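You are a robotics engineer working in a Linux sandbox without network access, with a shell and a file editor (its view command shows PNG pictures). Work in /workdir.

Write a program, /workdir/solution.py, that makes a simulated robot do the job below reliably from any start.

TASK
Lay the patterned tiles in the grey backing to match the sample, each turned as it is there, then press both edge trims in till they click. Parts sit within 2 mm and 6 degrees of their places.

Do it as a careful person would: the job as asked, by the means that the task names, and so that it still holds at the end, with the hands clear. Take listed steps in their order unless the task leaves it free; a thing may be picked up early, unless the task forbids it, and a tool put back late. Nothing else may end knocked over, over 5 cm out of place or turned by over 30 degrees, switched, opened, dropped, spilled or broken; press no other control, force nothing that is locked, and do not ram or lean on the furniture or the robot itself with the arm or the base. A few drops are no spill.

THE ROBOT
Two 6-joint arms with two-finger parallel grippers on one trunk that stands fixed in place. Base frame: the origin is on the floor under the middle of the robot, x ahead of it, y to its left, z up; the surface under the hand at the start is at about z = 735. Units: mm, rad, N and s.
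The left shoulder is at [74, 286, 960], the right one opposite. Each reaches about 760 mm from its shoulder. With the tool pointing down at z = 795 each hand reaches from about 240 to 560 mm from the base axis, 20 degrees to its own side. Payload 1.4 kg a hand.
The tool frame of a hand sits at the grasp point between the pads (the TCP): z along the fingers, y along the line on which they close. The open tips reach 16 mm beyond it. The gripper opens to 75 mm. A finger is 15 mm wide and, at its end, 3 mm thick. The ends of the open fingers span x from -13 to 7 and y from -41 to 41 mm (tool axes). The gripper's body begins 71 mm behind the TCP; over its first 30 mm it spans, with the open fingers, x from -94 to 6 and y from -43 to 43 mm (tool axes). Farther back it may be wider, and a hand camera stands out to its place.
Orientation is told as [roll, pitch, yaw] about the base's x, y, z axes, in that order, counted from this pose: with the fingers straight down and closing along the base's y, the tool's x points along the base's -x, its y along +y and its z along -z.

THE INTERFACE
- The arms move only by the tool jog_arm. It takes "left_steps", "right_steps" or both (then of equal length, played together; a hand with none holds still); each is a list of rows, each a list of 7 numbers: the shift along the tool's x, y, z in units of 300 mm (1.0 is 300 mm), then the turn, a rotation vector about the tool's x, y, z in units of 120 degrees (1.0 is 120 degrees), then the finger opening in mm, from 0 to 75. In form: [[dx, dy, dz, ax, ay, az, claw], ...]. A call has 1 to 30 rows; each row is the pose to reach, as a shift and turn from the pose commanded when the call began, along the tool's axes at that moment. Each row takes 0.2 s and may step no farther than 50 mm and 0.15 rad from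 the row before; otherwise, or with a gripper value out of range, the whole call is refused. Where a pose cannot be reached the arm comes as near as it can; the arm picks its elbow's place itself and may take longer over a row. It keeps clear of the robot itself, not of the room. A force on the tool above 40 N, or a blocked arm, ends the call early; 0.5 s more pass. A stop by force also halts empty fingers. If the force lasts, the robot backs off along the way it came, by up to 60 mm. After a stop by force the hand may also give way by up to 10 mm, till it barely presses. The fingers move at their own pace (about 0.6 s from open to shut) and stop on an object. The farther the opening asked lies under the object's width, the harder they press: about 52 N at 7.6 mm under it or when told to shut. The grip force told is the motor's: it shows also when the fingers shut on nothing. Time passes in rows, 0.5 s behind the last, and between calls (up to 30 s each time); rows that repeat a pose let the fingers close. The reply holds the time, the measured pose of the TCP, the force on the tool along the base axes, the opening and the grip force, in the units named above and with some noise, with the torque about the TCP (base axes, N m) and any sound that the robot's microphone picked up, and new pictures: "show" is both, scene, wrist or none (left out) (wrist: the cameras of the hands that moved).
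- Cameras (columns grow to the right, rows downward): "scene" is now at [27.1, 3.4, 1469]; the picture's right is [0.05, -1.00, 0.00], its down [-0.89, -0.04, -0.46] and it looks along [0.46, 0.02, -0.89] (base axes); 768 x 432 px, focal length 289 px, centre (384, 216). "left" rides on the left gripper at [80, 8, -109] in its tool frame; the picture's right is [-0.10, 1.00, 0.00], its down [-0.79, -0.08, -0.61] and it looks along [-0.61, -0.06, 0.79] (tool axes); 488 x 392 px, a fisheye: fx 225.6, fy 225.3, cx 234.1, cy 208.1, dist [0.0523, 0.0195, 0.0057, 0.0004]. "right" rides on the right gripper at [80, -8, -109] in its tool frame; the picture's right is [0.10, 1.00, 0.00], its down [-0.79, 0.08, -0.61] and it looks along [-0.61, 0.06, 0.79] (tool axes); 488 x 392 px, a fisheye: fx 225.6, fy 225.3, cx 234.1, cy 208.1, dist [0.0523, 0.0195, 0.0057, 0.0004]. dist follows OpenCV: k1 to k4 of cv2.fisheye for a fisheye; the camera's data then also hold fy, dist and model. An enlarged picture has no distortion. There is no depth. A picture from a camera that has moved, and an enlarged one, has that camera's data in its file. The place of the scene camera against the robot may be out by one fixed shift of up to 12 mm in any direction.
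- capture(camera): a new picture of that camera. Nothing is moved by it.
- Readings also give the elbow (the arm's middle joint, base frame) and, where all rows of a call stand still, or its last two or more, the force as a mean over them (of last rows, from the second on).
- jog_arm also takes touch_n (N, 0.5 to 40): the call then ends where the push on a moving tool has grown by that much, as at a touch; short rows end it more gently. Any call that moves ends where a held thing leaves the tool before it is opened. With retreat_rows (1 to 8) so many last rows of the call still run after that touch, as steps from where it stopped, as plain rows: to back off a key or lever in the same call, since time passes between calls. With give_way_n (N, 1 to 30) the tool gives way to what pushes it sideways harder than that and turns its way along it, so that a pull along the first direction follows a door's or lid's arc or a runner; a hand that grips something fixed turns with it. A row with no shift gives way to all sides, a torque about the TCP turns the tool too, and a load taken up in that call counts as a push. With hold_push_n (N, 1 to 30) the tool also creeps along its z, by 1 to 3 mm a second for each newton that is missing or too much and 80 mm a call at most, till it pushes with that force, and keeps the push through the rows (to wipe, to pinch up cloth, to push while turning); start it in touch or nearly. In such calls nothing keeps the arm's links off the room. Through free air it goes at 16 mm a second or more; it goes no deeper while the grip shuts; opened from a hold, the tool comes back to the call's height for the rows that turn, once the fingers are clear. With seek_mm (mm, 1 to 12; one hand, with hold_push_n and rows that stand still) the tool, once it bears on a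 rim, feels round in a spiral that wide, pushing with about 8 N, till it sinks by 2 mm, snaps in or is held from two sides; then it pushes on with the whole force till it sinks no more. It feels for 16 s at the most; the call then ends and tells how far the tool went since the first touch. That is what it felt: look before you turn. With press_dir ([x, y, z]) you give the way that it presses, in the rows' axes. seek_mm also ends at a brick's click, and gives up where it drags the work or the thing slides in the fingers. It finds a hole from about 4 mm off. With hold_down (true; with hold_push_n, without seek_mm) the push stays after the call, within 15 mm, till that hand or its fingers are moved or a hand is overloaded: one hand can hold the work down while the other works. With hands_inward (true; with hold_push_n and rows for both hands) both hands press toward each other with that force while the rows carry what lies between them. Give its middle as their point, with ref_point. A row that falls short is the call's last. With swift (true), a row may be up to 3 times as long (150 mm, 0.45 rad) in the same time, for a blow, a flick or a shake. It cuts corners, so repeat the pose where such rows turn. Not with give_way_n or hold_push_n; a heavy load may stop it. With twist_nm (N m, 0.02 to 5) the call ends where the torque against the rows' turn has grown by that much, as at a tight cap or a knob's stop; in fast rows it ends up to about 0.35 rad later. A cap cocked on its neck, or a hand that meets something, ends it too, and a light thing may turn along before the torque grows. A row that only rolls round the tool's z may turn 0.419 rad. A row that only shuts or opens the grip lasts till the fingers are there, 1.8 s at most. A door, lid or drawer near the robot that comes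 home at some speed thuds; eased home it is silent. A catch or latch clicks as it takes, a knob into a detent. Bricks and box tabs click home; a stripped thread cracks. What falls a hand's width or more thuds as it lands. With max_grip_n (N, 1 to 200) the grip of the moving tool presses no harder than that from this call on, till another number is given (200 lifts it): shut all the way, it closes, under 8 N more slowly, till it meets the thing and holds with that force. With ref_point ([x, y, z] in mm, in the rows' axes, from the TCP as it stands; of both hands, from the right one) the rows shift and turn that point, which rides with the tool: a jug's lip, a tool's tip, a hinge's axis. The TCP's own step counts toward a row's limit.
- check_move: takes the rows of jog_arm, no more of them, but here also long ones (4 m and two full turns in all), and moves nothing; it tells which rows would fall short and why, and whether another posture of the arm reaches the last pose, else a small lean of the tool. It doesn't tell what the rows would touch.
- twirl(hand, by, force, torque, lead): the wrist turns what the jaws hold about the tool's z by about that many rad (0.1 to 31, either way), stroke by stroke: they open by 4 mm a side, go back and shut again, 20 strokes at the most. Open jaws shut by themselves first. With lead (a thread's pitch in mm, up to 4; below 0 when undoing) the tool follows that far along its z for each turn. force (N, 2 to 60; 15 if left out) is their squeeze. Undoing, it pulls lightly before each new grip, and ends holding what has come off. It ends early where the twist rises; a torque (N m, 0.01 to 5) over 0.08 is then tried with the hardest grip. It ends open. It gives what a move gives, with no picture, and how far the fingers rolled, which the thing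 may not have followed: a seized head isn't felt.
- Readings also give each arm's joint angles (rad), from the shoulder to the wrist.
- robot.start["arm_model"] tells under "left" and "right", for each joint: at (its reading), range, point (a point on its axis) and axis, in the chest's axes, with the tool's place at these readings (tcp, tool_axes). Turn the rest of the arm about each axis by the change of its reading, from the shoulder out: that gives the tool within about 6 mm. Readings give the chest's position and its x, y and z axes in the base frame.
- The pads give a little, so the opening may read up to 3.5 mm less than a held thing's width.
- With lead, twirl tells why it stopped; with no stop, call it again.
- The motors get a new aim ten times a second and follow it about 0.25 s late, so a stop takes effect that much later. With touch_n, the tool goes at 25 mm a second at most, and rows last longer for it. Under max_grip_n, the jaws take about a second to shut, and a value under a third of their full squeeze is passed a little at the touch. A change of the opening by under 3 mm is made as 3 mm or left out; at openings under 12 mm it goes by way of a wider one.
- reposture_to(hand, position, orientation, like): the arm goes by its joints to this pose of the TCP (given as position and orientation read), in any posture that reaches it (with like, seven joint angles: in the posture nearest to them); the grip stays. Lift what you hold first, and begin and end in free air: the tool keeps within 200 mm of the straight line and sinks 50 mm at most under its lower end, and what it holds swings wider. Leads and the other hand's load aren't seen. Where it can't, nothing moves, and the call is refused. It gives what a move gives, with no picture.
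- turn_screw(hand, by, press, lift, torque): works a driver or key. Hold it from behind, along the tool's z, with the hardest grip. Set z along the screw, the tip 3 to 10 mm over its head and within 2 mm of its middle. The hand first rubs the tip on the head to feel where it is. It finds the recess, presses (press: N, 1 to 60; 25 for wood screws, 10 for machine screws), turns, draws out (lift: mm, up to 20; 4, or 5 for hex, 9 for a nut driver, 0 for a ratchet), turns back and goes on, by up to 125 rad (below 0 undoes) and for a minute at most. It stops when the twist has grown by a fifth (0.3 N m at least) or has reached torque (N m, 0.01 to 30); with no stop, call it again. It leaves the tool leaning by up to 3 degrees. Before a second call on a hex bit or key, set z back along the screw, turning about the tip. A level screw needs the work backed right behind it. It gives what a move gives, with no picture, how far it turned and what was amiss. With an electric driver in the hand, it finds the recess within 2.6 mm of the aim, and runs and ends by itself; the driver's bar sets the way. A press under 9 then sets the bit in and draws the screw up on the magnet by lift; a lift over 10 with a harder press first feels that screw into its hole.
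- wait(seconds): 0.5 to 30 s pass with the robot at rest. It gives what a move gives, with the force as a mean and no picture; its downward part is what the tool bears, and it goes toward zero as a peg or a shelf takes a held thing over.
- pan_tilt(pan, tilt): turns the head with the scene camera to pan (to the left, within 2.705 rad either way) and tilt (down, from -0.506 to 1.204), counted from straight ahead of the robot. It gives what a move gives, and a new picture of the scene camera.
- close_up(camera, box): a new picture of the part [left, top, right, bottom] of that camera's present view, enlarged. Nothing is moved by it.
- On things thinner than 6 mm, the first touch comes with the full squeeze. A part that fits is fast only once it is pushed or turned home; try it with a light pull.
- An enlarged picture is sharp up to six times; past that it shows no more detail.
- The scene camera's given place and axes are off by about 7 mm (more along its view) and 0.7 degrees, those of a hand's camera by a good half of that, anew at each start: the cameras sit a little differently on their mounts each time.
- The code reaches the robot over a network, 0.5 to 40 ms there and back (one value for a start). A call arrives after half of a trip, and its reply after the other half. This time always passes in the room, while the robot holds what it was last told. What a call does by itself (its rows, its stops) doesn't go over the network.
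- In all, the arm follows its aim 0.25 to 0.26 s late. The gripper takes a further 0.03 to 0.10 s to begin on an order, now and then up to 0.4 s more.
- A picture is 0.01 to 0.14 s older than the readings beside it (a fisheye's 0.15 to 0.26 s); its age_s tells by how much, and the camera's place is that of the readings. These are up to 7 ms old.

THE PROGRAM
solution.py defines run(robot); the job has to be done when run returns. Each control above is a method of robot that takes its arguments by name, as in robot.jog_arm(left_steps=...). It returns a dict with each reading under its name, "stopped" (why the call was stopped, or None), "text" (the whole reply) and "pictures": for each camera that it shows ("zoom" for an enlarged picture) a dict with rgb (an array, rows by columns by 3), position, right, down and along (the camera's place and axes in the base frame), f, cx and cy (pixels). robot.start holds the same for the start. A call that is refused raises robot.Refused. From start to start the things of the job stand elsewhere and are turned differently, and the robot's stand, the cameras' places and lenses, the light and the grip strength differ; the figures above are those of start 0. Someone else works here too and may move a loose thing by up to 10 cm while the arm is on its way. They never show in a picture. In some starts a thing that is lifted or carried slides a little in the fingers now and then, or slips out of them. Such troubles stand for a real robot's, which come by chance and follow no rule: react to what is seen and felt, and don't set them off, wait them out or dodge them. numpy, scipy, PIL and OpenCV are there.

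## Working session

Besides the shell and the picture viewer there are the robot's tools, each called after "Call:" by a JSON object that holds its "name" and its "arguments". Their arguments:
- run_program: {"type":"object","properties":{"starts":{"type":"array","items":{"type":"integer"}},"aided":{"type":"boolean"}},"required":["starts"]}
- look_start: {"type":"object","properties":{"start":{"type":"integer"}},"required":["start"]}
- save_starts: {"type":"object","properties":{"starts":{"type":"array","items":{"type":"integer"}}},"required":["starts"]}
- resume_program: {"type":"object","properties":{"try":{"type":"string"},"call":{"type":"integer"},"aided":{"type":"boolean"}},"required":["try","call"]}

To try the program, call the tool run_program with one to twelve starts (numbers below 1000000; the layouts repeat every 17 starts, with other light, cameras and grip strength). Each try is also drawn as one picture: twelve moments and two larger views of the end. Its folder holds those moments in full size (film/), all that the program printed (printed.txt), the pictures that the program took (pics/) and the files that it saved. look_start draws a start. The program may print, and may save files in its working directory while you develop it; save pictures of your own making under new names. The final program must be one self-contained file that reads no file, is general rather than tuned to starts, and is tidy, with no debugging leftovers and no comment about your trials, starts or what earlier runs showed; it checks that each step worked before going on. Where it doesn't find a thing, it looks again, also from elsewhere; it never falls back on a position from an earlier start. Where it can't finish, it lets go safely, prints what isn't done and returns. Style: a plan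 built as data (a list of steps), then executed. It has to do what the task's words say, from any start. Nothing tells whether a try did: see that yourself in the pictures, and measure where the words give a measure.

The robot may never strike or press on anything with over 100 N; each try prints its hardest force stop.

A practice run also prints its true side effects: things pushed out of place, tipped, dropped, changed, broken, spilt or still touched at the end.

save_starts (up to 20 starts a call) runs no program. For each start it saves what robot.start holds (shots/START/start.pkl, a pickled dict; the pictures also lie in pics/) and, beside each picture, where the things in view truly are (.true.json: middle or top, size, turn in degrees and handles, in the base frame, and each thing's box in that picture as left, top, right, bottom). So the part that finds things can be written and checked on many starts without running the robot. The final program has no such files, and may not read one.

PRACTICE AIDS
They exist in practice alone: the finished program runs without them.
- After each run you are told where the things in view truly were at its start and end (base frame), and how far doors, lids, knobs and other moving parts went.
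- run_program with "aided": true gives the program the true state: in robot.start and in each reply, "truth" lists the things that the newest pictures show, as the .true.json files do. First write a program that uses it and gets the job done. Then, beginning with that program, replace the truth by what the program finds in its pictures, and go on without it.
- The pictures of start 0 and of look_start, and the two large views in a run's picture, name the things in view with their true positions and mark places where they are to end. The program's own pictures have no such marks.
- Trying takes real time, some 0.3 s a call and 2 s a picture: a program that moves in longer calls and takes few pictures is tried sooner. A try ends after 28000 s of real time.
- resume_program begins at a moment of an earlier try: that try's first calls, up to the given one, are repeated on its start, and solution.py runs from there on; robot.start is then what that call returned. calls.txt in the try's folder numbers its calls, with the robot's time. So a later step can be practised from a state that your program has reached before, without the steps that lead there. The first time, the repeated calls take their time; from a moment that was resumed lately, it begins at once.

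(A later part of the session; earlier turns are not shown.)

View /tmp/m.png

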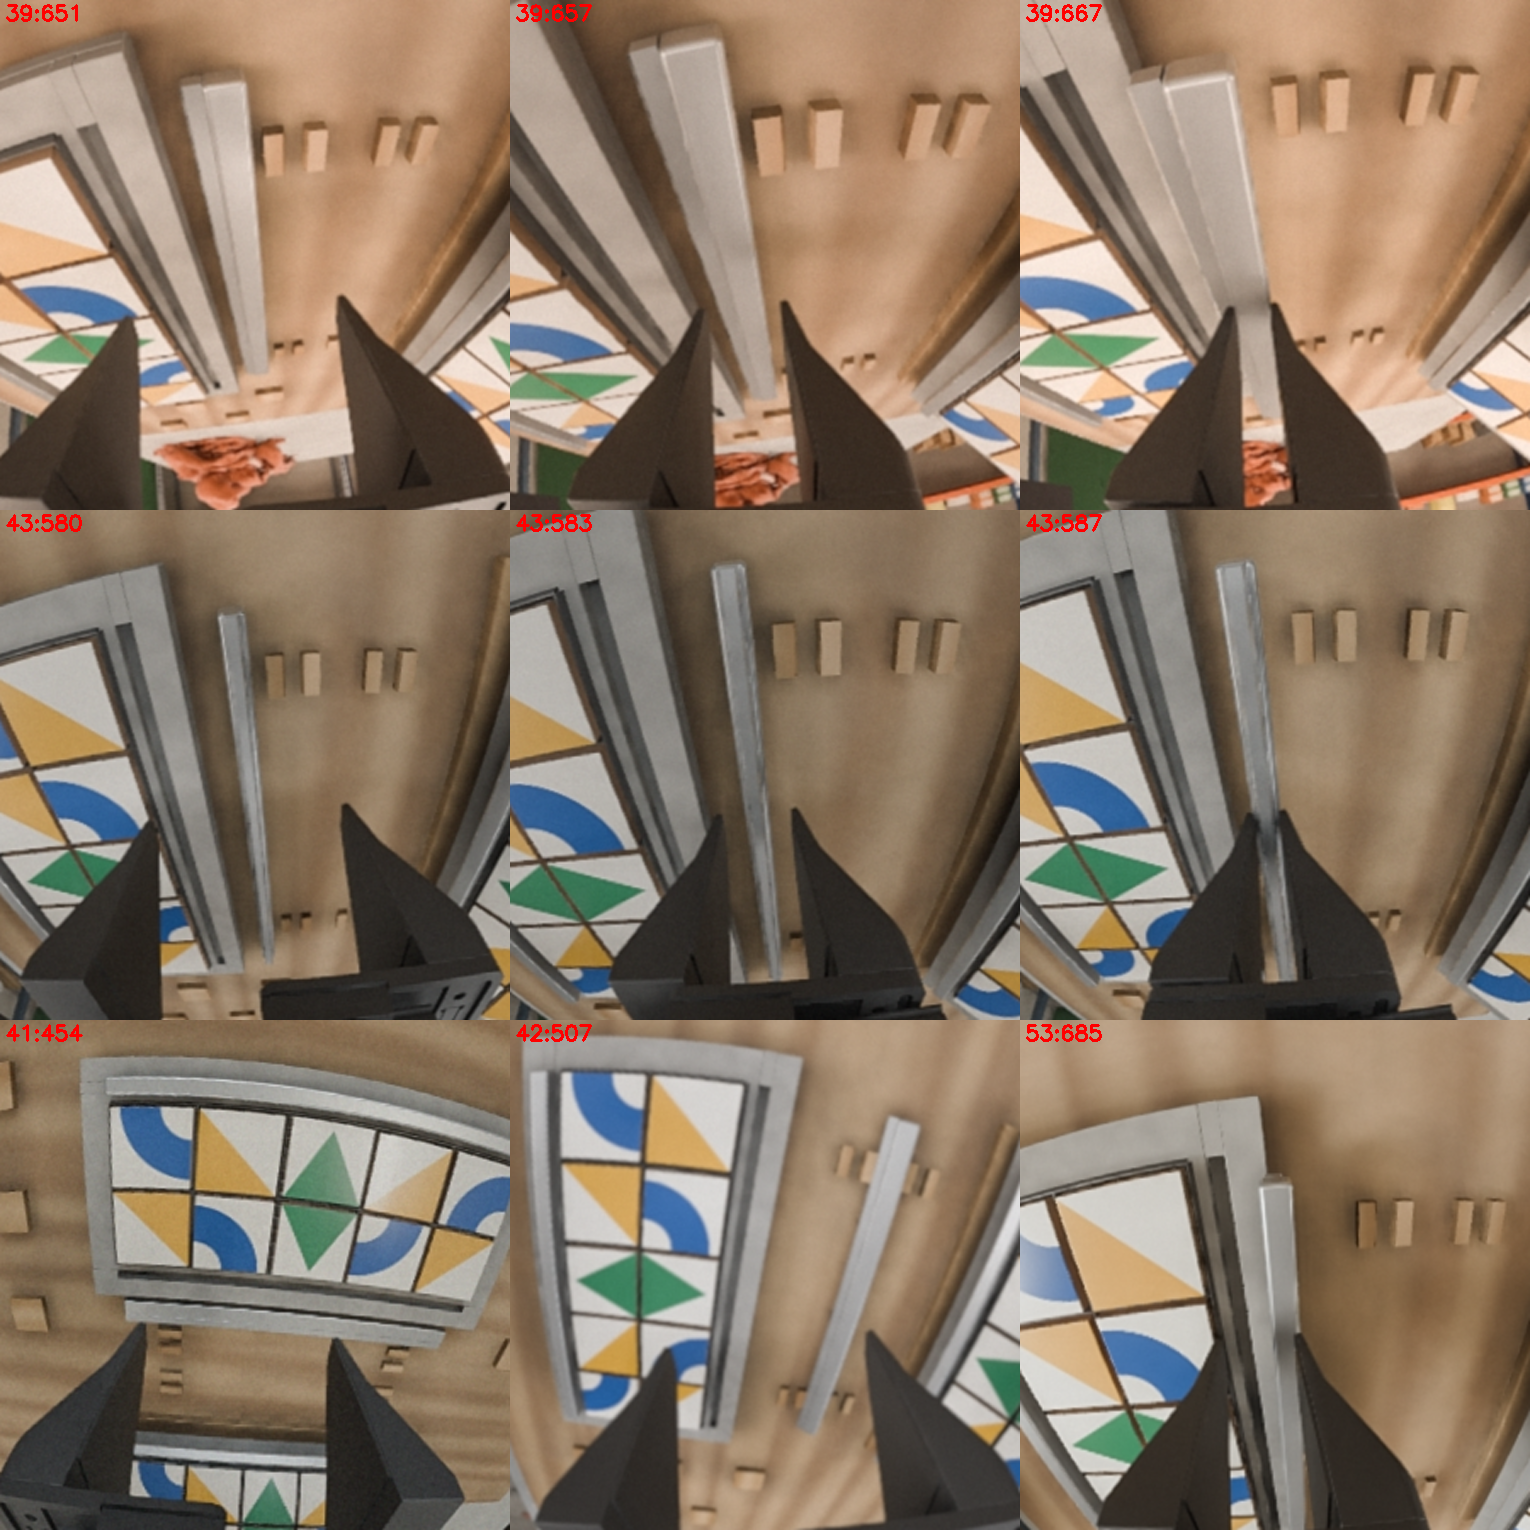

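```bash
cd /workdir; grep -h "out of reach" runs/018_start{33,52}/log.txt | grep jog | cut -c1-330 | head -3; grep -A1 -B3 "take trim" runs/018_start33/log.txt | grep "take" | tail -3; for s in 34 53 52; do echo == $s; awk '/FAULT tile/{f=1} /STEP/{f=0} f' runs/018_start$s/log.txt | grep -E "FAULT|reach push|miss|!!" | sed -e 's/  */ /g' -e 's/\[ /[/g' | cut -c1-100 | head -36; done
```

```text
 589   741    jog left F [-0.1 -1.1 -0.4] gap 75.0 ["left hand out of reach, approached as far as the arm can: row 7 (row 7: the arm would meet the robot's body; short by 12.0 mm and 0.0 rad)"]
 601   766    jog left F [ 0.7 -0.7  0.2] gap 75.0 ["left hand out of reach, approached as far as the arm can: row 7 (row 7: the arm would meet the robot's body; short by 10.0 mm and 0.0 rad)"]
 613   791    jog left F [ 1.6 -1.3  1.3] gap 75.0 ["left hand out of reach, approached as far as the arm can: row 7 (row 7: the arm would meet the robot's body; short by 10.0 mm and 0.0 rad)"]
 494   616  take trim [129.  85.   3.] left head -0 lean [-0.  0.] off 44
 513   644  take trim [42. -1. 29.] left head 1 lean [-0.2  9.9] off 38
 561   695  take trim [175.   0.   3.] left head 0 lean [-0. -0.] off 44
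== 34
 58 100 FAULT tile 0 [-4.5 1.5 -0.7]
 63 105 miss [-2.6 -2.9 4. 0.3 -0. -0.4] xy 3.04
 64 106 reach push tile 1 right [-29.3 -75.7 9. -90. ] lean 0
 81 122 miss [-0.5 -1.7 2.2 -4.4 -0.1 -1.7] xy 2.54
 83 129 reach push tile 1 right [-58.9 -116.8 9. 0. ] lean 10
 106 150 miss [-0.1 -0.3 0.6 -0.1 -0.2 0.1] xy 0.38
 166 217 FAULT tile 1 [-2.6 0.4 5.4]
 171 222 miss [1.2 0.6 4.6 0.1 0.1 5.4] xy 3.71
 172 227 reach push tile 2 right [-13. -21. 9. -90.] lean 10
 192 250 miss [-0.3 1.4 2.9 3. -2.3 1.9] xy 2.19
 193 252 reach push tile 2 right [-58.6 -44.6 9. 0. ] lean 0
 214 274 miss [0.4 -0.5 0.3 -0.2 0.4 -0.5] xy 0.74
 310 384 FAULT tile 7 [-2.9 2.9 -4.8]
 315 388 miss [-1.1 -2.5 4.1 -9.2 0.3 -4.4] xy 4.85
 316 393 reach push tile 8 left [-6.6 -14. 9. 0. ] lean 0
 332 408 miss [-0.6 -0.9 2.5 -4.6 0.1 -1.9] xy 1.85
 333 410 reach push tile 8 left [-4.2 -9.7 9. 0. ] lean 10
 350 426 miss [-0.6 -0.4 2.5 -4.7 0.1 -1.4] xy 1.17
 351 427 reach push tile 8 left [-3.4 -7.3 9. 0. ] lean 10
 364 442 miss [-0.6 0.6 0.4 -0.2 -0.1 0.1] xy 0.68
 458 544 FAULT tile 4 [-1.6 2.3 3.9]
 463 549 miss [0.6 -0.1 2.7 -4.6 -1.7 3.7] xy 2.28
 464 553 reach push tile 5 left [-13. 139.1 9. -90. ] lean 0
 484 575 miss [0.5 0.5 2.8 -4. -1.8 2.5] xy 1.64
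 485 580 reach push tile 5 left [-13.8 138.1 9. -90. ] lean 10
 505 598 miss [0.5 -0.3 2.2 -2.7 -2. 1.9] xy 1.32
 506 600 reach push tile 5 left [-17. 138.6 9. -90. ] lean 10
 519 614 miss [0.9 -0. 3.2 -2.6 -2.5 1.9] xy 1.77
 522 625 reach push tile 5 left [-58.2 117.5 9. 0. ] lean 0
 543 644 miss [-0.5 0.3 0.4 -0.2 0.1 -0.3] xy 0.63
== 53
 88 141 FAULT tile 5 [-0.4 3.2 -2. ]
 93 146 miss [-1.4 0.1 2.6 -0.1 4.2 -1.5] xy 2.12
 96 160 reach push tile 6 left [19.1 -76.5 9. -90. ] lean 0
 121 187 miss [-0.7 1. 2.5 0.1 4.5 -1.5] xy 1.70
 122 192 reach push tile 6 left [19.1 -77.2 9. -90. ] lean 10
 144 212 miss [0. 0.8 0.4 -0.4 -0.3 -0.2] xy 0.91
 274 363 FAULT tile 2 [2.4 -2.2 -3.8]
 279 368 miss [-1.7 0.2 2.4 0. 5.4 -1.6] xy 2.56
 283 383 reach push tile 3 left [-18.7 -31.8 9. 90. ] lean 0
 301 403 miss [-0. -0.2 0.4 -0.2 0. -0.2] xy 0.30
 470 616 FAULT tile 9 [2.1 1.7 4.8]
 475 620 miss [1.9 0.6 2.7 1.3 -4.5 2.8] xy 3.26
 477 630 reach push tile 10 left [59.5 94. 9. 180. ] lean 0
 497 652 miss [0.9 1.5 3.1 1.5 -3.7 2.1] xy 2.38
 498 657 reach push tile 10 left [58.3 96.8 9. 180. ] lean 0
 517 681 miss [-0.3 1.3 2.9 2.4 -3.1 1.8] xy 2.10
 518 686 reach push tile 10 left [36.2 139.5 9. -90. ] lean 10
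 536 706 miss [0.7 0.7 2.5 2.3 -2.7 1.6] xy 1.41
 539 717 reach push tile 10 left [57.8 99.5 9. 180. ] lean 10
 560 740 miss [0.5 1.2 2.5 4.6 0.4 1.4] xy 1.95
 561 742 reach push tile 10 left [34.5 139.3 9. -90. ] lean 10
 576 756 !! lay the tile in row 2, column 5: a tile does not go into its cell
 582 762 miss [-0.2 0.4 0.8 0.7 -2.3 0.5] xy 0.61
== 52
 80 133 FAULT tile 5 [2.9 0.8 -0.6]
 85 137 miss [-2.8 3.6 4.3 0.4 -0. -0.1] xy 3.64
 86 142 reach push tile 6 right [60.1 -107.4 9. 180. ] lean 0
 102 161 miss [-2.3 0.6 2.4 0.3 4.7 -1.7] xy 3.13
 103 162 reach push tile 6 right [17.9 -75.6 9. -90. ] lean 0
 117 179 miss [-1.3 -0.1 2. -0.3 4.6 -0.9] xy 1.72
 118 184 reach push tile 6 right [22.6 -76.9 9. -90. ] lean 10
 145 209 miss [-0.3 0.3 0.7 0.9 -1.7 -0.2] xy 0.44
 211 274 FAULT tile 6 [2. 3.7 2.6]
 216 279 miss [1.4 -0.6 3.4 -4.8 -1.9 2.7] xy 2.58
 217 280 reach push tile 7 right [58.2 -68. 9. 180. ] lean 10
 237 299 miss [0.4 0.4 0.3 -0. 0.1 0.3] xy 0.55
 261 328 FAULT tile 2 [2.4 1.4 3.2]
 266 333 miss [1.4 -1.5 2.4 -4.4 -0.2 2.6] xy 2.72
 267 338 reach push tile 3 right [5. -13.9 9. 180. ] lean 10
 284 354 miss [0.9 -0.3 2.1 -4.6 -0.4 2.6] xy 2.10
 286 357 reach push tile 3 right [3.9 -13.7 9. 180. ] lean 10
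 314 386 miss [1.3 -0.8 2.3 -4.3 0.4 1.7] xy 2.03
 318 401 reach push tile 3 left [3.9 -8.6 9. 180. ] lean 0
 340 421 miss [-0.1 -0.4 0.5 -0.2 0. 0.2] xy 0.45
 363 451 FAULT tile 7 [3. -0.2 -3.2]
 368 456 miss [0.8 2.1 2.6 4.8 -1. -3.3] xy 3.71
 369 461 reach push tile 8 left [60. 14. 9. 180.] lean 0
 391 489 miss [0.3 0.4 0.4 -0.2 0.1 -0. ] xy 0.41
 419 521 FAULT tile 3 [-1.1 -2.4 5. ]
 424 526 miss [1.9 1.3 2.2 0.3 -4.7 2.2] xy 3.01
 425 527 reach push tile 4 left [-59.3 65.6 9. 0. ] lean 0
 443 544 miss [0.9 1.2 2.1 0.1 -4.5 1.5] xy 1.91
 445 547 reach push tile 4 left [-58. 62. 9. 0.] lean 10
 460 564 miss [0.7 0.1 2.2 -0. -4.5 1.5] xy 1.46
 462 570 reach push tile 4 left [-57.8 61.7 9. 0. ] lean 10
 483 596 miss [1.1 0.3 2.4 0. -4.4 1.5] xy 1.84
 485 606 reach push tile 4 left [-58.2 62. 9. 0. ] lean 10
 500 620 miss [-0.2 0.4 0.5 0.1 0.1 -0.1] xy 0.45
```

```bash
cd /workdir; wc -l src/*; cat src/a_geometry.py src/b_shapes.py
```

```text
  100 src/a_geometry.py
  163 src/b_shapes.py
  167 src/c_vision.py
   67 src/d_chain.py
  209 src/e_arm.py
  199 src/f_find.py
  282 src/g_scene.py
  569 src/h_job.py
   48 src/i_plan.py
 1804 total
"""Lay patterned tiles in a backing as the sample shows, then press in two edge trims.

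Every position that matters is measured with the hand cameras, by fitting the
edges of known shapes.  The kit frame sits in the middle of the backing's floor:
x points at the sample, y runs along the rows and z is up.  Units: mm, rad, N.
"""
import itertools
from collections import Counter, namedtuple
from dataclasses import dataclass

import cv2
import numpy as np
from scipy.optimize import linear_sum_assignment
from scipy.sparse.csgraph import dijkstra
from scipy.spatial.transform import Rotation

# ---------------------------------------------------------------- geometry

X, Y, Z = np.eye(3)
DOWN = np.diag([-1.0, 1.0, -1.0])
DEG = np.pi / 180
QUARTER = np.pi / 2


def turn(vector):
    return cv2.Rodrigues(np.array(vector, float))[0]


def rotvec(rotation):
    return Rotation.from_matrix(rotation).as_rotvec()


def pose(position=(0, 0, 0), rotation=None):
    result = np.eye(4)
    result[:3, 3] = position
    if rotation is not None:
        result[:3, :3] = rotation
    return result


def flat(x, y, z, yaw=0.0):
    return pose((x, y, z), turn(Z * yaw))


def twist(step):
    """The pose of a 6-vector: shift first, rotation vector second."""
    return pose(step[:3], turn(step[3:]))


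def untwist(frame):
    return np.r_[frame[:3, 3], rotvec(frame[:3, :3])]


def inv(frame):
    return pose(-frame[:3, :3].T @ frame[:3, 3], frame[:3, :3].T)


def carry(frame, points):
    return np.asarray(points, float) @ frame[:3, :3].T + frame[:3, 3]


def raised(frame, height):
    return pose(Z * height) @ frame


def spun(frame, quarters):
    return frame @ flat(0, 0, 0, quarters * QUARTER)


def heading(frame):
    return np.arctan2(frame[1, 0], frame[0, 0])


def tilt(frame):
    return np.arccos(np.clip(frame[2, 2], -1, 1))


def wrap(angle, period=2 * np.pi):
    return (angle + period / 2) % period - period / 2


def between(a, b, share):
    """The pose part way along the straight, evenly turning path from a to b."""
    spin = rotvec(a[:3, :3].T @ b[:3, :3])
    return pose(a[:3, 3] + share * (b[:3, 3] - a[:3, 3]), a[:3, :3] @ turn(share * spin))


def box(x, y, z):
    """Points on the edges of a box that is given by three (low, high) ranges."""
    return np.array(list(itertools.product(np.linspace(*x, 3), np.linspace(*y, 3), z)))


def lattice(*spans):
    """The points of a grid about the origin that is given by (half width, step) for each axis."""
    return np.array(list(itertools.product(*(np.arange(-half, half + 1e-6, step) for half, step in spans))))


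def norm(vectors):
    return np.linalg.norm(vectors, axis=-1)


# ---------------------------------------------------------------- shapes

PITCH, RIB_HALF, RIB_WALL, RIB_TOP = 54.0, 1.5, 2.2, 4.2
BACKING_HALF = (81.8, 155.0)
SLOT_X, SLOT_HALF = 64.05, (3.6, 135.6)
BOARD_Z = -18.0
TILE_HALF, TILE_THICK, TILE_BEVEL = 25.0, 8.0, 0.4
TRIM_HALF, TRIM_HEIGHT, TONGUE_HALF = (5.5, 135.0), 21.0, 3.2
CELLS = [((row - 0.5) * PITCH, (column - 2) * PITCH) for row in range(2) for column in range(5)]

# Colour mixes, each of which is higher inside its thing than around it.
MIXES = {"pale": (0.0, 0.3, 0.7), "blue": (-0.7, 0.0, 0.7),
         "green": (-0.9, 1.0, -0.1), "yellow": (0.45, 0.45, -0.9), "dark": (-0.3, -0.4, -0.3),
         "ochre": (0.3, 0.7, -0.45), "bright": (0.3, 0.4, 0.3), "metal": (-0.5, 0.2, 0.7)}
MIX_NAMES = list(MIXES)
MIX_WEIGHTS = np.array(list(MIXES.values()), np.float32)
ANY_MIX = -1
KINDS = ("blue", "green", "yellow")

# Points on an outline, the way into the thing there, the way along it, and the mix.
Edges = namedtuple("Edges", "points inward along mix")


def joined(parts):
    return Edges(*(np.concatenate(field) for field in zip(*parts)))


def chosen(edges, keep):
    return Edges(*(field[keep] for field in edges))


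def placed(frame, edges):
    rotation = frame[:3, :3].T
    return Edges(carry(frame, edges.points), edges.inward @ rotation, edges.along @ rotation, edges.mix)


def stroke(a, b, mix, spacing, z=0.0):
    """The level edge from a to b that has the thing on its left."""
    a, b = np.r_[a, z], np.r_[b, z]
    count = max(1, round(norm(b - a) / spacing))
    along = np.tile((b - a) / norm(b - a), (count, 1))
    points = a + np.outer((np.arange(count) + 0.5) / count, b - a)
    return Edges(points, np.cross(Z, along), along, np.full(count, MIX_NAMES.index(mix)))


def outline(corners, mix, spacing, z=0.0):
    """The edges of a polygon: anticlockwise for a thing, clockwise for a hole."""
    ends = zip(corners, np.roll(corners, -1, axis=0))
    return joined([stroke(a, b, mix, spacing, z) for a, b in ends])


def rectangle(half_x, half_y, x=0.0):
    return np.array([(x - half_x, -half_y), (x + half_x, -half_y), (x + half_x, half_y), (x - half_x, half_y)])


def pattern(kind):
    """The coloured polygon on a tile's top."""
    h = TILE_HALF
    if kind == "yellow":
        return np.array([(-h, -h), (h, -h), (-h, h)])
    if kind == "green":
        return np.array([(-h, -h), (h, -h), (0, 20.0)])
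    angles = np.linspace(0, QUARTER, 25)
    ring = np.c_[np.cos(angles), np.sin(angles)]
    return np.r_[44.0 * ring, 19.0 * ring[::-2]] - h


def tile_edges(kind, spacing):
    """A tile's top, whose middle is the origin of the tile's frame."""
    patch = pattern(kind)
    rim = outline(rectangle(TILE_HALF, TILE_HALF), "pale", spacing)
    inside = (rim.points + 0.3 * rim.inward)[:, :2]
    depth = np.array([cv2.pointPolygonTest(patch.astype(np.float32), tuple(p), True) for p in inside])
    colour = outline(patch, kind, spacing)
    thinning = max(1, round(spacing / 2.9)) if kind == "blue" else 1
    on_rim = np.abs(colour.points).max(axis=1) > TILE_HALF - 0.01
    if kind == "yellow":
        colour.mix[on_rim] = MIX_NAMES.index("ochre")
    colour = chosen(colour, on_rim | (np.arange(len(on_rim)) % thinning == 0))
    edges = joined([chosen(rim, depth < -1.5), colour])
    edges.points[np.abs(edges.points).max(axis=1) > TILE_HALF - 0.01, 2] = -TILE_BEVEL
    return edges


def upright_edges(across, eye):
    """The two upright edges of that side of a tile which faces the point `eye` and runs along `across`."""
    facing = np.cross(across, Z)
    middle = facing * np.sign(facing @ eye) * (TILE_HALF - TILE_BEVEL)
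    sides, heights = np.repeat([-1, 1], 6), np.tile(np.linspace(-6.5, -1.5, 6), 2)
    points = middle + np.outer(sides * TILE_HALF, across) + np.outer(heights, Z)
    return Edges(points, np.outer(-sides, across), np.tile(Z, (len(sides), 1)), np.full(len(sides), ANY_MIX))


def trim_edges(spacing):
    """A trim's top, whose middle is the origin of the trim's frame; y runs along it."""
    half_x, half_y = TRIM_HALF[0] - 0.5, TRIM_HALF[1] - 0.5
    side = stroke((half_x, -half_y), (half_x, half_y), "metal", spacing, -0.5)
    end = stroke((3.5, half_y), (-3.5, half_y), "metal", spacing / 5, -0.5)
    half = joined([side, end])
    return joined([half, placed(flat(0, 0, 0, np.pi), half)])


def sample_edges(spacing):
    """The tops of the sample's ten tiles, set off by the dark joints."""
    rim = outline(rectangle(TILE_HALF, TILE_HALF), "bright", spacing)
    return joined([placed(flat(x, y, 0), rim) for x, y in CELLS])


def backing_edges(eye, spacing):
    """The backing's rim, slots and ribs, as they are outlined from the point `eye`."""
    parts = [outline(rectangle(*BACKING_HALF), "pale", spacing)]
    parts += [outline(rectangle(*SLOT_HALF, x)[::-1], "pale", spacing) for x in (-SLOT_X, SLOT_X)]
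    section = np.array([(-RIB_HALF, 0), (-RIB_HALF, RIB_WALL), (0, RIB_TOP), (RIB_HALF, RIB_WALL), (RIB_HALF, 0)])
    for axis, across, lengthwise in ((0, 2, 5), (1, 5, 2)):
        normal, along = np.eye(3)[axis], np.eye(3)[1 - axis]
        offsets = np.linspace(-21, 21, round(42 / spacing) + 1)
        stations = np.add.outer((np.arange(lengthwise) - (lengthwise - 1) / 2) * PITCH, offsets).ravel()
        ones = np.ones((len(stations), 1))
        for place in (np.arange(across + 1) - across / 2) * PITCH:
            slope = (place + section[:, 0] - eye[axis]) / (eye[2] - section[:, 1])
            for (offset, z), side in ((section[slope.argmin()], -1), (section[slope.argmax()], 1)):
                points = np.outer(stations, along) + normal * (place + offset) + Z * z
                parts.append(Edges(points, ones * normal * side, ones * along, np.zeros(len(stations), int)))
    return joined(parts)


def rough_backing_edges():
    """A few edges of the backing that are enough to search for it."""
    spans = [((x + 2.5, 135), (x + 2.5, -135)) for x in (-PITCH, 0, PITCH)]
    spans += [((-PITCH, y + 2.5), (PITCH, y + 2.5)) for y in (np.arange(6) - 2.5) * PITCH]
    half = joined([stroke(a, b, "pale", 18) for a, b in spans])
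    return joined([half, placed(flat(0, 0, 0, np.pi), half), outline(rectangle(*BACKING_HALF), "pale", 12)])


# Straight pieces of one finger's outline, from its pad's plane: ends, the way in, and points on it.
FINGER_OUTLINE = [((7.1, 3.08, 14), (7.05, 6.76, -6), -Y, 10), ((7.4, 8.45, -14), (7.4, 12.7, -24), -Y, 5),
                  ((5, 0.05, 15.77), (-1.5, 0.05, 15.71), Y, 6), ((-5, 0.04, 14.48), (-15, 0.04, 3.27), Y, 6),
                  ((7, 1.7, 16), (7, 2.1, 16), -Z, 3)]
FINGER_HULLS = [[(7, 0, 16), (7, 2.7, 16), (-4, 0, 16), (-4, 2.7, 16), (7, 0, -11), (7, 7.7, -11), (-28, 0, -11)],
                [(7, 0, -11), (7, 7.7, -11), (-28, 0, -11), (7, 0, -66), (7, 30, -52), (7, 30, -66), (-76, 0, -66)]]
PALM = box((-94, 10), (-50, 50), (-170, -64))
TIP = 16.0


def finger_edges(gap):
    """The outline of both fingers in the tool's frame, as the hand's camera sees it."""
    parts = []
    for (a, b, inward, count), side in itertools.product(FINGER_OUTLINE, ((1, 1, 1), (1, -1, 1))):
        points = (np.linspace(a, b, count) + Y * gap / 2) * side
        along = (points[-1] - points[0]) / norm(points[-1] - points[0])
        parts.append(Edges(points, np.tile(inward * side, (count, 1)), np.tile(along, (count, 1)),
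                           np.full(count, MIX_NAMES.index("dark"))))
    return joined(parts)


def hand_bodies(gap):
    return [PALM] + [(np.array(hull) + Y * gap / 2) * (1, side, 1) for hull in FINGER_HULLS for side in (1, -1)]


TILE_BODY = box((-TILE_HALF, TILE_HALF), (-TILE_HALF, TILE_HALF), (-TILE_THICK, 0))
TRIM_PIECES = [box((-TRIM_HALF[0], TRIM_HALF[0]), (y, y + 45), (-TRIM_HEIGHT, 0)) for y in range(-135, 135, 45)]
```

```bash
cd /workdir; cat src/c_vision.py src/d_chain.py
```

```text
# ---------------------------------------------------------------- pictures

# A fitted pose, the share of its edges in view that were found, their number, and
# the information matrix of the pose in the thing's own axes.
Fit = namedtuple("Fit", "frame support count information")


def belief(shift, spin):
    """The information matrix of a pose that is known to within so many mm and rad."""
    return np.diag(np.r_[np.broadcast_to(shift, 3), np.broadcast_to(spin, 3)] ** -2.0)


class Picture:
    """One picture with its lens, its gradients and a mask of what is not hidden."""

    def __init__(self, data):
        self.rgb = np.asarray(data["rgb"], np.float32)
        self.focal = np.array([data["f"], data.get("fy", data["f"])], float)
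        self.centre = np.array([data["cx"], data["cy"]], float)
        self.bend = data["dist"] if data.get("model") == "fisheye" else None
        axes = Rotation.from_matrix(np.array([data["right"], data["down"], data["along"]]).T)
        self.told = pose(data["position"], axes.as_matrix())
        smooth = cv2.GaussianBlur(self.rgb, (0, 0), 0.7)
        self.slopes = [cv2.Sobel(smooth, cv2.CV_32F, dx, 1 - dx) / 8 for dx in (1, 0)]
        rows, columns = np.indices(self.rgb.shape[:2])
        self.free = np.zeros(self.rgb.shape[:2], np.uint8)
        self.free[3:-3, 3:-3] = 1
        if self.bend is not None:
            self.free[np.hypot(columns - self.centre[0], rows - self.centre[1]) > 1.19 * self.focal[0]] = 0

    def project(self, points):
        """Pixels of points that are given in the camera's frame."""
        across = points[..., :2]
        if self.bend is None:
            return np.clip(across / np.maximum(points[..., 2:], 1e-3), -9, 9) * self.focal + self.centre
        radius = norm(across) + 1e-9
        angle = np.minimum(np.arctan2(radius, points[..., 2]), 1.7)
        spread = angle * (1 + np.polyval(np.r_[self.bend[::-1], 0], angle ** 2))
        return across * (spread / radius)[..., None] * self.focal + self.centre

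    @staticmethod
    def read(image, pixels, mode=cv2.INTER_LINEAR):
        pixels = pixels.astype(np.float32).reshape(len(pixels), -1, 2)
        return cv2.remap(image, pixels[..., 0], pixels[..., 1], mode)

    def masked(self, frame, bodies, margin=3, free=None):
        """The mask without the convex bodies that stand at this pose."""
        free = (self.free if free is None else free).copy()
        for body in bodies:
            hull = cv2.convexHull(np.round(self.project(carry(frame, body))).astype(np.int32))
            cv2.fillConvexPoly(free, hull, 0)
            cv2.polylines(free, [hull], True, 0, 2 * margin + 1)
        return free

    def in_view(self, frame, points, free=None):
        pixels = self.project(carry(frame, points))
        return self.read(self.free if free is None else free, pixels, cv2.INTER_NEAREST)[:, 0] > 0

    def normals(self, frame, edges):
        """Each model point's pixel, the ways along and into the outline there, and pixels per mm."""
        pixels = self.project(carry(frame, edges.points))
        along = self.project(carry(frame, edges.points + 0.1 * edges.along)) - pixels
        along /= norm(along)[:, None] + 1e-9
        normal = along[:, ::-1] * (-1, 1)
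        scale = 10 * np.sum((self.project(carry(frame, edges.points + 0.1 * edges.inward)) - pixels) * normal, 1)
        return pixels, along, normal * np.sign(scale)[:, None], np.abs(scale)

    def best_shift(self, frame, edges, shifts, free=None):
        """The pose, among those shifted along its own axes, at which the outline agrees best."""
        normal = self.normals(frame, edges)[2]
        pixels = self.project(carry(frame, edges.points + shifts[:, None]))
        slope = [np.einsum("snc,nc->sn", self.read(cv2.GaussianBlur(image, (0, 0), 1.5), pixels), MIX_WEIGHTS[edges.mix])
                 for image in self.slopes]
        seen = self.read(self.free if free is None else free, pixels, cv2.INTER_NEAREST)
        agreement = seen * (slope[0] * normal[:, 0] + slope[1] * normal[:, 1]) / np.sqrt(slope[0] ** 2 + slope[1] ** 2 + 4)
        return frame @ pose(shifts[agreement.sum(axis=1).argmax()])

    def find_edges(self, frame, edges, reach):
        """The edge next to each model point: its pixel, its normal, and whether there is one."""
        pixels, along, normal, scale = self.normals(frame, edges)
        span = np.clip(reach * scale, 2.0, 30.0)
        steps = np.linspace(-1, 1, 41 if span.max() > 10 else 21)
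        track = pixels[:, None] + (span[:, None] * steps)[..., None] * normal[:, None]
        slope = sum(self.read(self.slopes[k], track + side * along[:, None], cv2.INTER_CUBIC) * normal[:, None, k:k + 1]
                    for k in (0, 1) for side in (-0.8, 0.8)) / 2
        rise = np.einsum("nsc,nc->ns", slope, MIX_WEIGHTS[edges.mix])
        rise = np.where(edges.mix[:, None] == ANY_MIX, 0.6 * norm(slope), rise)
        peaks = (rise[:, 1:-1] >= rise[:, :-2]) & (rise[:, 1:-1] > rise[:, 2:]) & (rise[:, 1:-1] > 1.5)
        best = 1 + np.argmax(peaks * np.sqrt(np.abs(rise[:, 1:-1])) * np.exp(-steps[1:-1] ** 2), axis=1)
        before, top, after = (rise[np.arange(len(best)), best + k] for k in (-1, 0, 1))
        shift = np.clip((before - after) / (2 * (before - 2 * top + after) - 1e-6), -1, 1)
        offset = span * (steps[best] + shift * (steps[1] - steps[0]))
        return pixels + offset[:, None] * normal, normal, peaks.any(axis=1), span

    def fit(self, frame, edges, reaches, prior, free=None, start=None):
        """Refine a thing's pose in the camera's frame; `prior` is the information on that guess."""
        guess, frame = frame, frame if start is None else start
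        support, count, information = 0.0, 0, np.zeros((6, 6))
        for reach in reaches:
            seen = chosen(edges, self.in_view(frame, edges.points, free))
            if len(seen.mix) < 8:
                return Fit(guess, 0.0, 0, np.zeros((6, 6)))
            target, normal, found, span = self.find_edges(frame, seen, reach)
            pixels = self.project(carry(frame, seen.points))
            push = np.stack([np.sum((self.project(carry(frame, seen.points + 0.01 * axis)) - pixels) * normal, 1)
                             for axis in (X, Y, Z)], 1) * 100
            jacobian = np.c_[push, np.cross(seen.points, push)]
            miss, step, away = np.sum((target - pixels) * normal, 1), np.zeros(6), untwist(inv(guess) @ frame)
            for share in (0.6, 0.4, 0.25, 0.2, 0.2):
                width = share * span
                weight = found / (1 + ((miss - jacobian @ step) / width) ** 2) ** 2 / (2 * width) ** 2
                information = jacobian.T @ (jacobian * weight[:, None])
                step = np.linalg.solve(information + prior, jacobian.T @ (weight * miss) - prior @ away)
            frame = frame @ twist(step)
            good = found & (np.abs(miss - jacobian @ step) < np.maximum(0.9, 0.35 * span))
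            support, count = good.mean(), int(good.sum())
        return Fit(frame, support, count, information)


class TopView:
    """A picture laid flat on the xy plane of a frame, for finding outlines anywhere in it."""

    def __init__(self, picture, frame, x_range, y_range, grain, free=None):
        self.grain, self.corner = grain, np.array([x_range[0], y_range[0]], float)
        xs, ys = np.meshgrid(np.arange(*x_range, grain), np.arange(*y_range, grain), indexing="ij")
        pixels = picture.project(carry(frame, np.stack([xs, ys, 0 * xs], -1)))
        self.free = picture.read(picture.free if free is None else free, pixels, cv2.INTER_NEAREST).astype(np.float32)
        self.rgb = picture.read(cv2.GaussianBlur(picture.rgb, (0, 0), 0.6), pixels)
        self.fields = {}

    def field(self, mix):
        """The direction of the mix's slope, of length near one on any clear edge."""
        if mix not in self.fields:
            level = cv2.GaussianBlur(self.rgb @ MIX_WEIGHTS[mix], (0, 0), 0.7)
            slope = np.stack([cv2.Sobel(level, cv2.CV_32F, 1 - k, k) / 8 for k in (1, 0)])
            self.fields[mix] = slope * self.free / np.sqrt(np.sum(slope ** 2, 0) + 4.0 ** 2)
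        return self.fields[mix]

    def score(self, edges, least_seen):
        """For each place, how well the outline agrees with the picture if it stands there."""
        total, seen = np.zeros_like(self.free), np.zeros_like(self.free)
        rows, columns = total.shape
        cells = np.round(edges.points[:, :2] / self.grain).astype(int).tolist()
        for (i, j), (nx, ny, _), mix in zip(cells, edges.inward.tolist(), edges.mix.tolist()):
            if abs(i) < rows and abs(j) < columns:
                here = np.s_[max(0, -i):rows - max(0, i), max(0, -j):columns - max(0, j)]
                there = np.s_[max(0, i):rows - max(0, -i), max(0, j):columns - max(0, -j)]
                slope_x, slope_y = self.field(mix)
                total[here] += nx * slope_x[there] + ny * slope_y[there]
                seen[here] += self.free[there]
        return total / np.maximum(seen, least_seen * len(cells))

    def search(self, edges, yaws, threshold, spacing, least_seen=0.7, most=12):
        """The best places of an outline, as (score, pose in this view's frame)."""
        best, best_yaw = np.full_like(self.free, -1), np.zeros_like(self.free)
        for yaw in yaws:
            score = self.score(placed(flat(0, 0, 0, yaw), edges), least_seen)
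            best_yaw[score > best] = yaw
            best = np.maximum(best, score)
        found = []
        while len(found) < most and best.max() > threshold:
            i, j = np.unravel_index(best.argmax(), best.shape)
            found.append((float(best[i, j]), flat(*(self.corner + self.grain * np.array([i, j])), 0, best_yaw[i, j])))
            cv2.circle(best, (int(j), int(i)), round(spacing / self.grain), -1, -1)
        return found


# ---------------------------------------------------------------- kinematics

MOVING_JOINTS = [0, 1, 3, 4, 5, 6]
LEAST_BEND = 0.42


def angle_about(axis, a, b):
    return np.arctan2(axis @ np.cross(a, b), a @ b - (a @ axis) * (b @ axis))


class Chain:
    """One arm's joints: a swivel, three parallel hinges, and two wrist axes that meet."""

    def __init__(self, start, side):
        model = start["arm_model"][side]
        chest = pose(start["chest position"], np.array(start["chest axes"]).T)
        self.home = np.array(model["at"])[MOVING_JOINTS]
        self.limits = np.array(model["range"])[MOVING_JOINTS]
        self.points = carry(chest, np.array(model["point"])[MOVING_JOINTS])
        axes = np.array(model["axis"])[MOVING_JOINTS] @ chest[:3, :3].T
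        self.axes = axes / norm(axes)[:, None]
        self.tool = chest @ pose(model["tcp"], Rotation.from_matrix(np.array(model["tool_axes"]).T).as_matrix())
        self.wrist = self.points[4] + self.axes[4] * ((self.points[5] - self.points[4]) @ self.axes[4])
        self.wrist_in_tool = carry(inv(self.tool), self.wrist)
        self.upper, self.fore = np.diff(self.points[1:4], axis=0)
        self.bend = angle_about(self.axes[2], self.upper, self.fore)

    def forward(self, angles):
        """The tool's pose, and its Jacobian: shift and turn along the base axes per joint."""
        frame, points, axes = np.eye(4), [], []
        for point, axis, change in zip(self.points, self.axes, angles - self.home):
            points.append(carry(frame, point))
            axes.append(frame[:3, :3] @ axis)
            rotation = turn(axis * change)
            frame = frame @ pose(point - rotation @ point, rotation)
        frame = frame @ self.tool
        return frame, np.r_[np.cross(axes, frame[:3, 3] - points).T, np.transpose(axes)]

    def inverse(self, frame):
        """The joint angles for a tool pose; the arm comes out straight if the pose is too far."""
        swivel_axis, hinge, _, _, yaw_axis, roll_axis = self.axes
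        foot, shoulder, _, knuckle = self.points[:4]
        wrist = carry(frame, self.wrist_in_tool) - foot
        swivel = angle_about(swivel_axis, self.wrist - foot, wrist)
        back = turn(-swivel * swivel_axis)
        spin = back @ frame[:3, :3] @ self.tool[:3, :3].T
        pointing = spin @ roll_axis
        sense = np.sign(hinge @ np.cross(yaw_axis, roll_axis))
        yaw = sense * (np.arcsin(np.clip(hinge @ pointing, -1, 1)) - np.arcsin(hinge @ roll_axis))
        yawed = turn(yaw * yaw_axis)
        pitch = angle_about(hinge, yawed @ roll_axis, pointing)
        pitched = turn(pitch * hinge)
        roll = angle_about(roll_axis, yaw_axis, (pitched @ yawed).T @ spin @ yaw_axis)
        reach = foot + back @ wrist - pitched @ (self.wrist - knuckle) - shoulder
        a, b = norm(self.upper), norm(self.fore)
        elbow = np.arccos(np.clip((reach @ reach - a * a - b * b) / (2 * a * b), -1, 1)) - self.bend
        lift = angle_about(hinge, self.upper + turn(elbow * hinge) @ self.fore, reach)
        angles = self.home + (swivel, lift, elbow, pitch - lift - elbow, yaw, roll)
        middle = self.limits.mean(axis=1)
        return middle + wrap(angles - middle)

    def room(self, angles):
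        """How far (rad) the joints keep from their limits and from a straight elbow."""
        bend = self.bend + angles[2] - self.home[2]
        return min((angles - self.limits[:, 0]).min(), (self.limits[:, 1] - angles).min(), (bend - LEAST_BEND) / 2)
```

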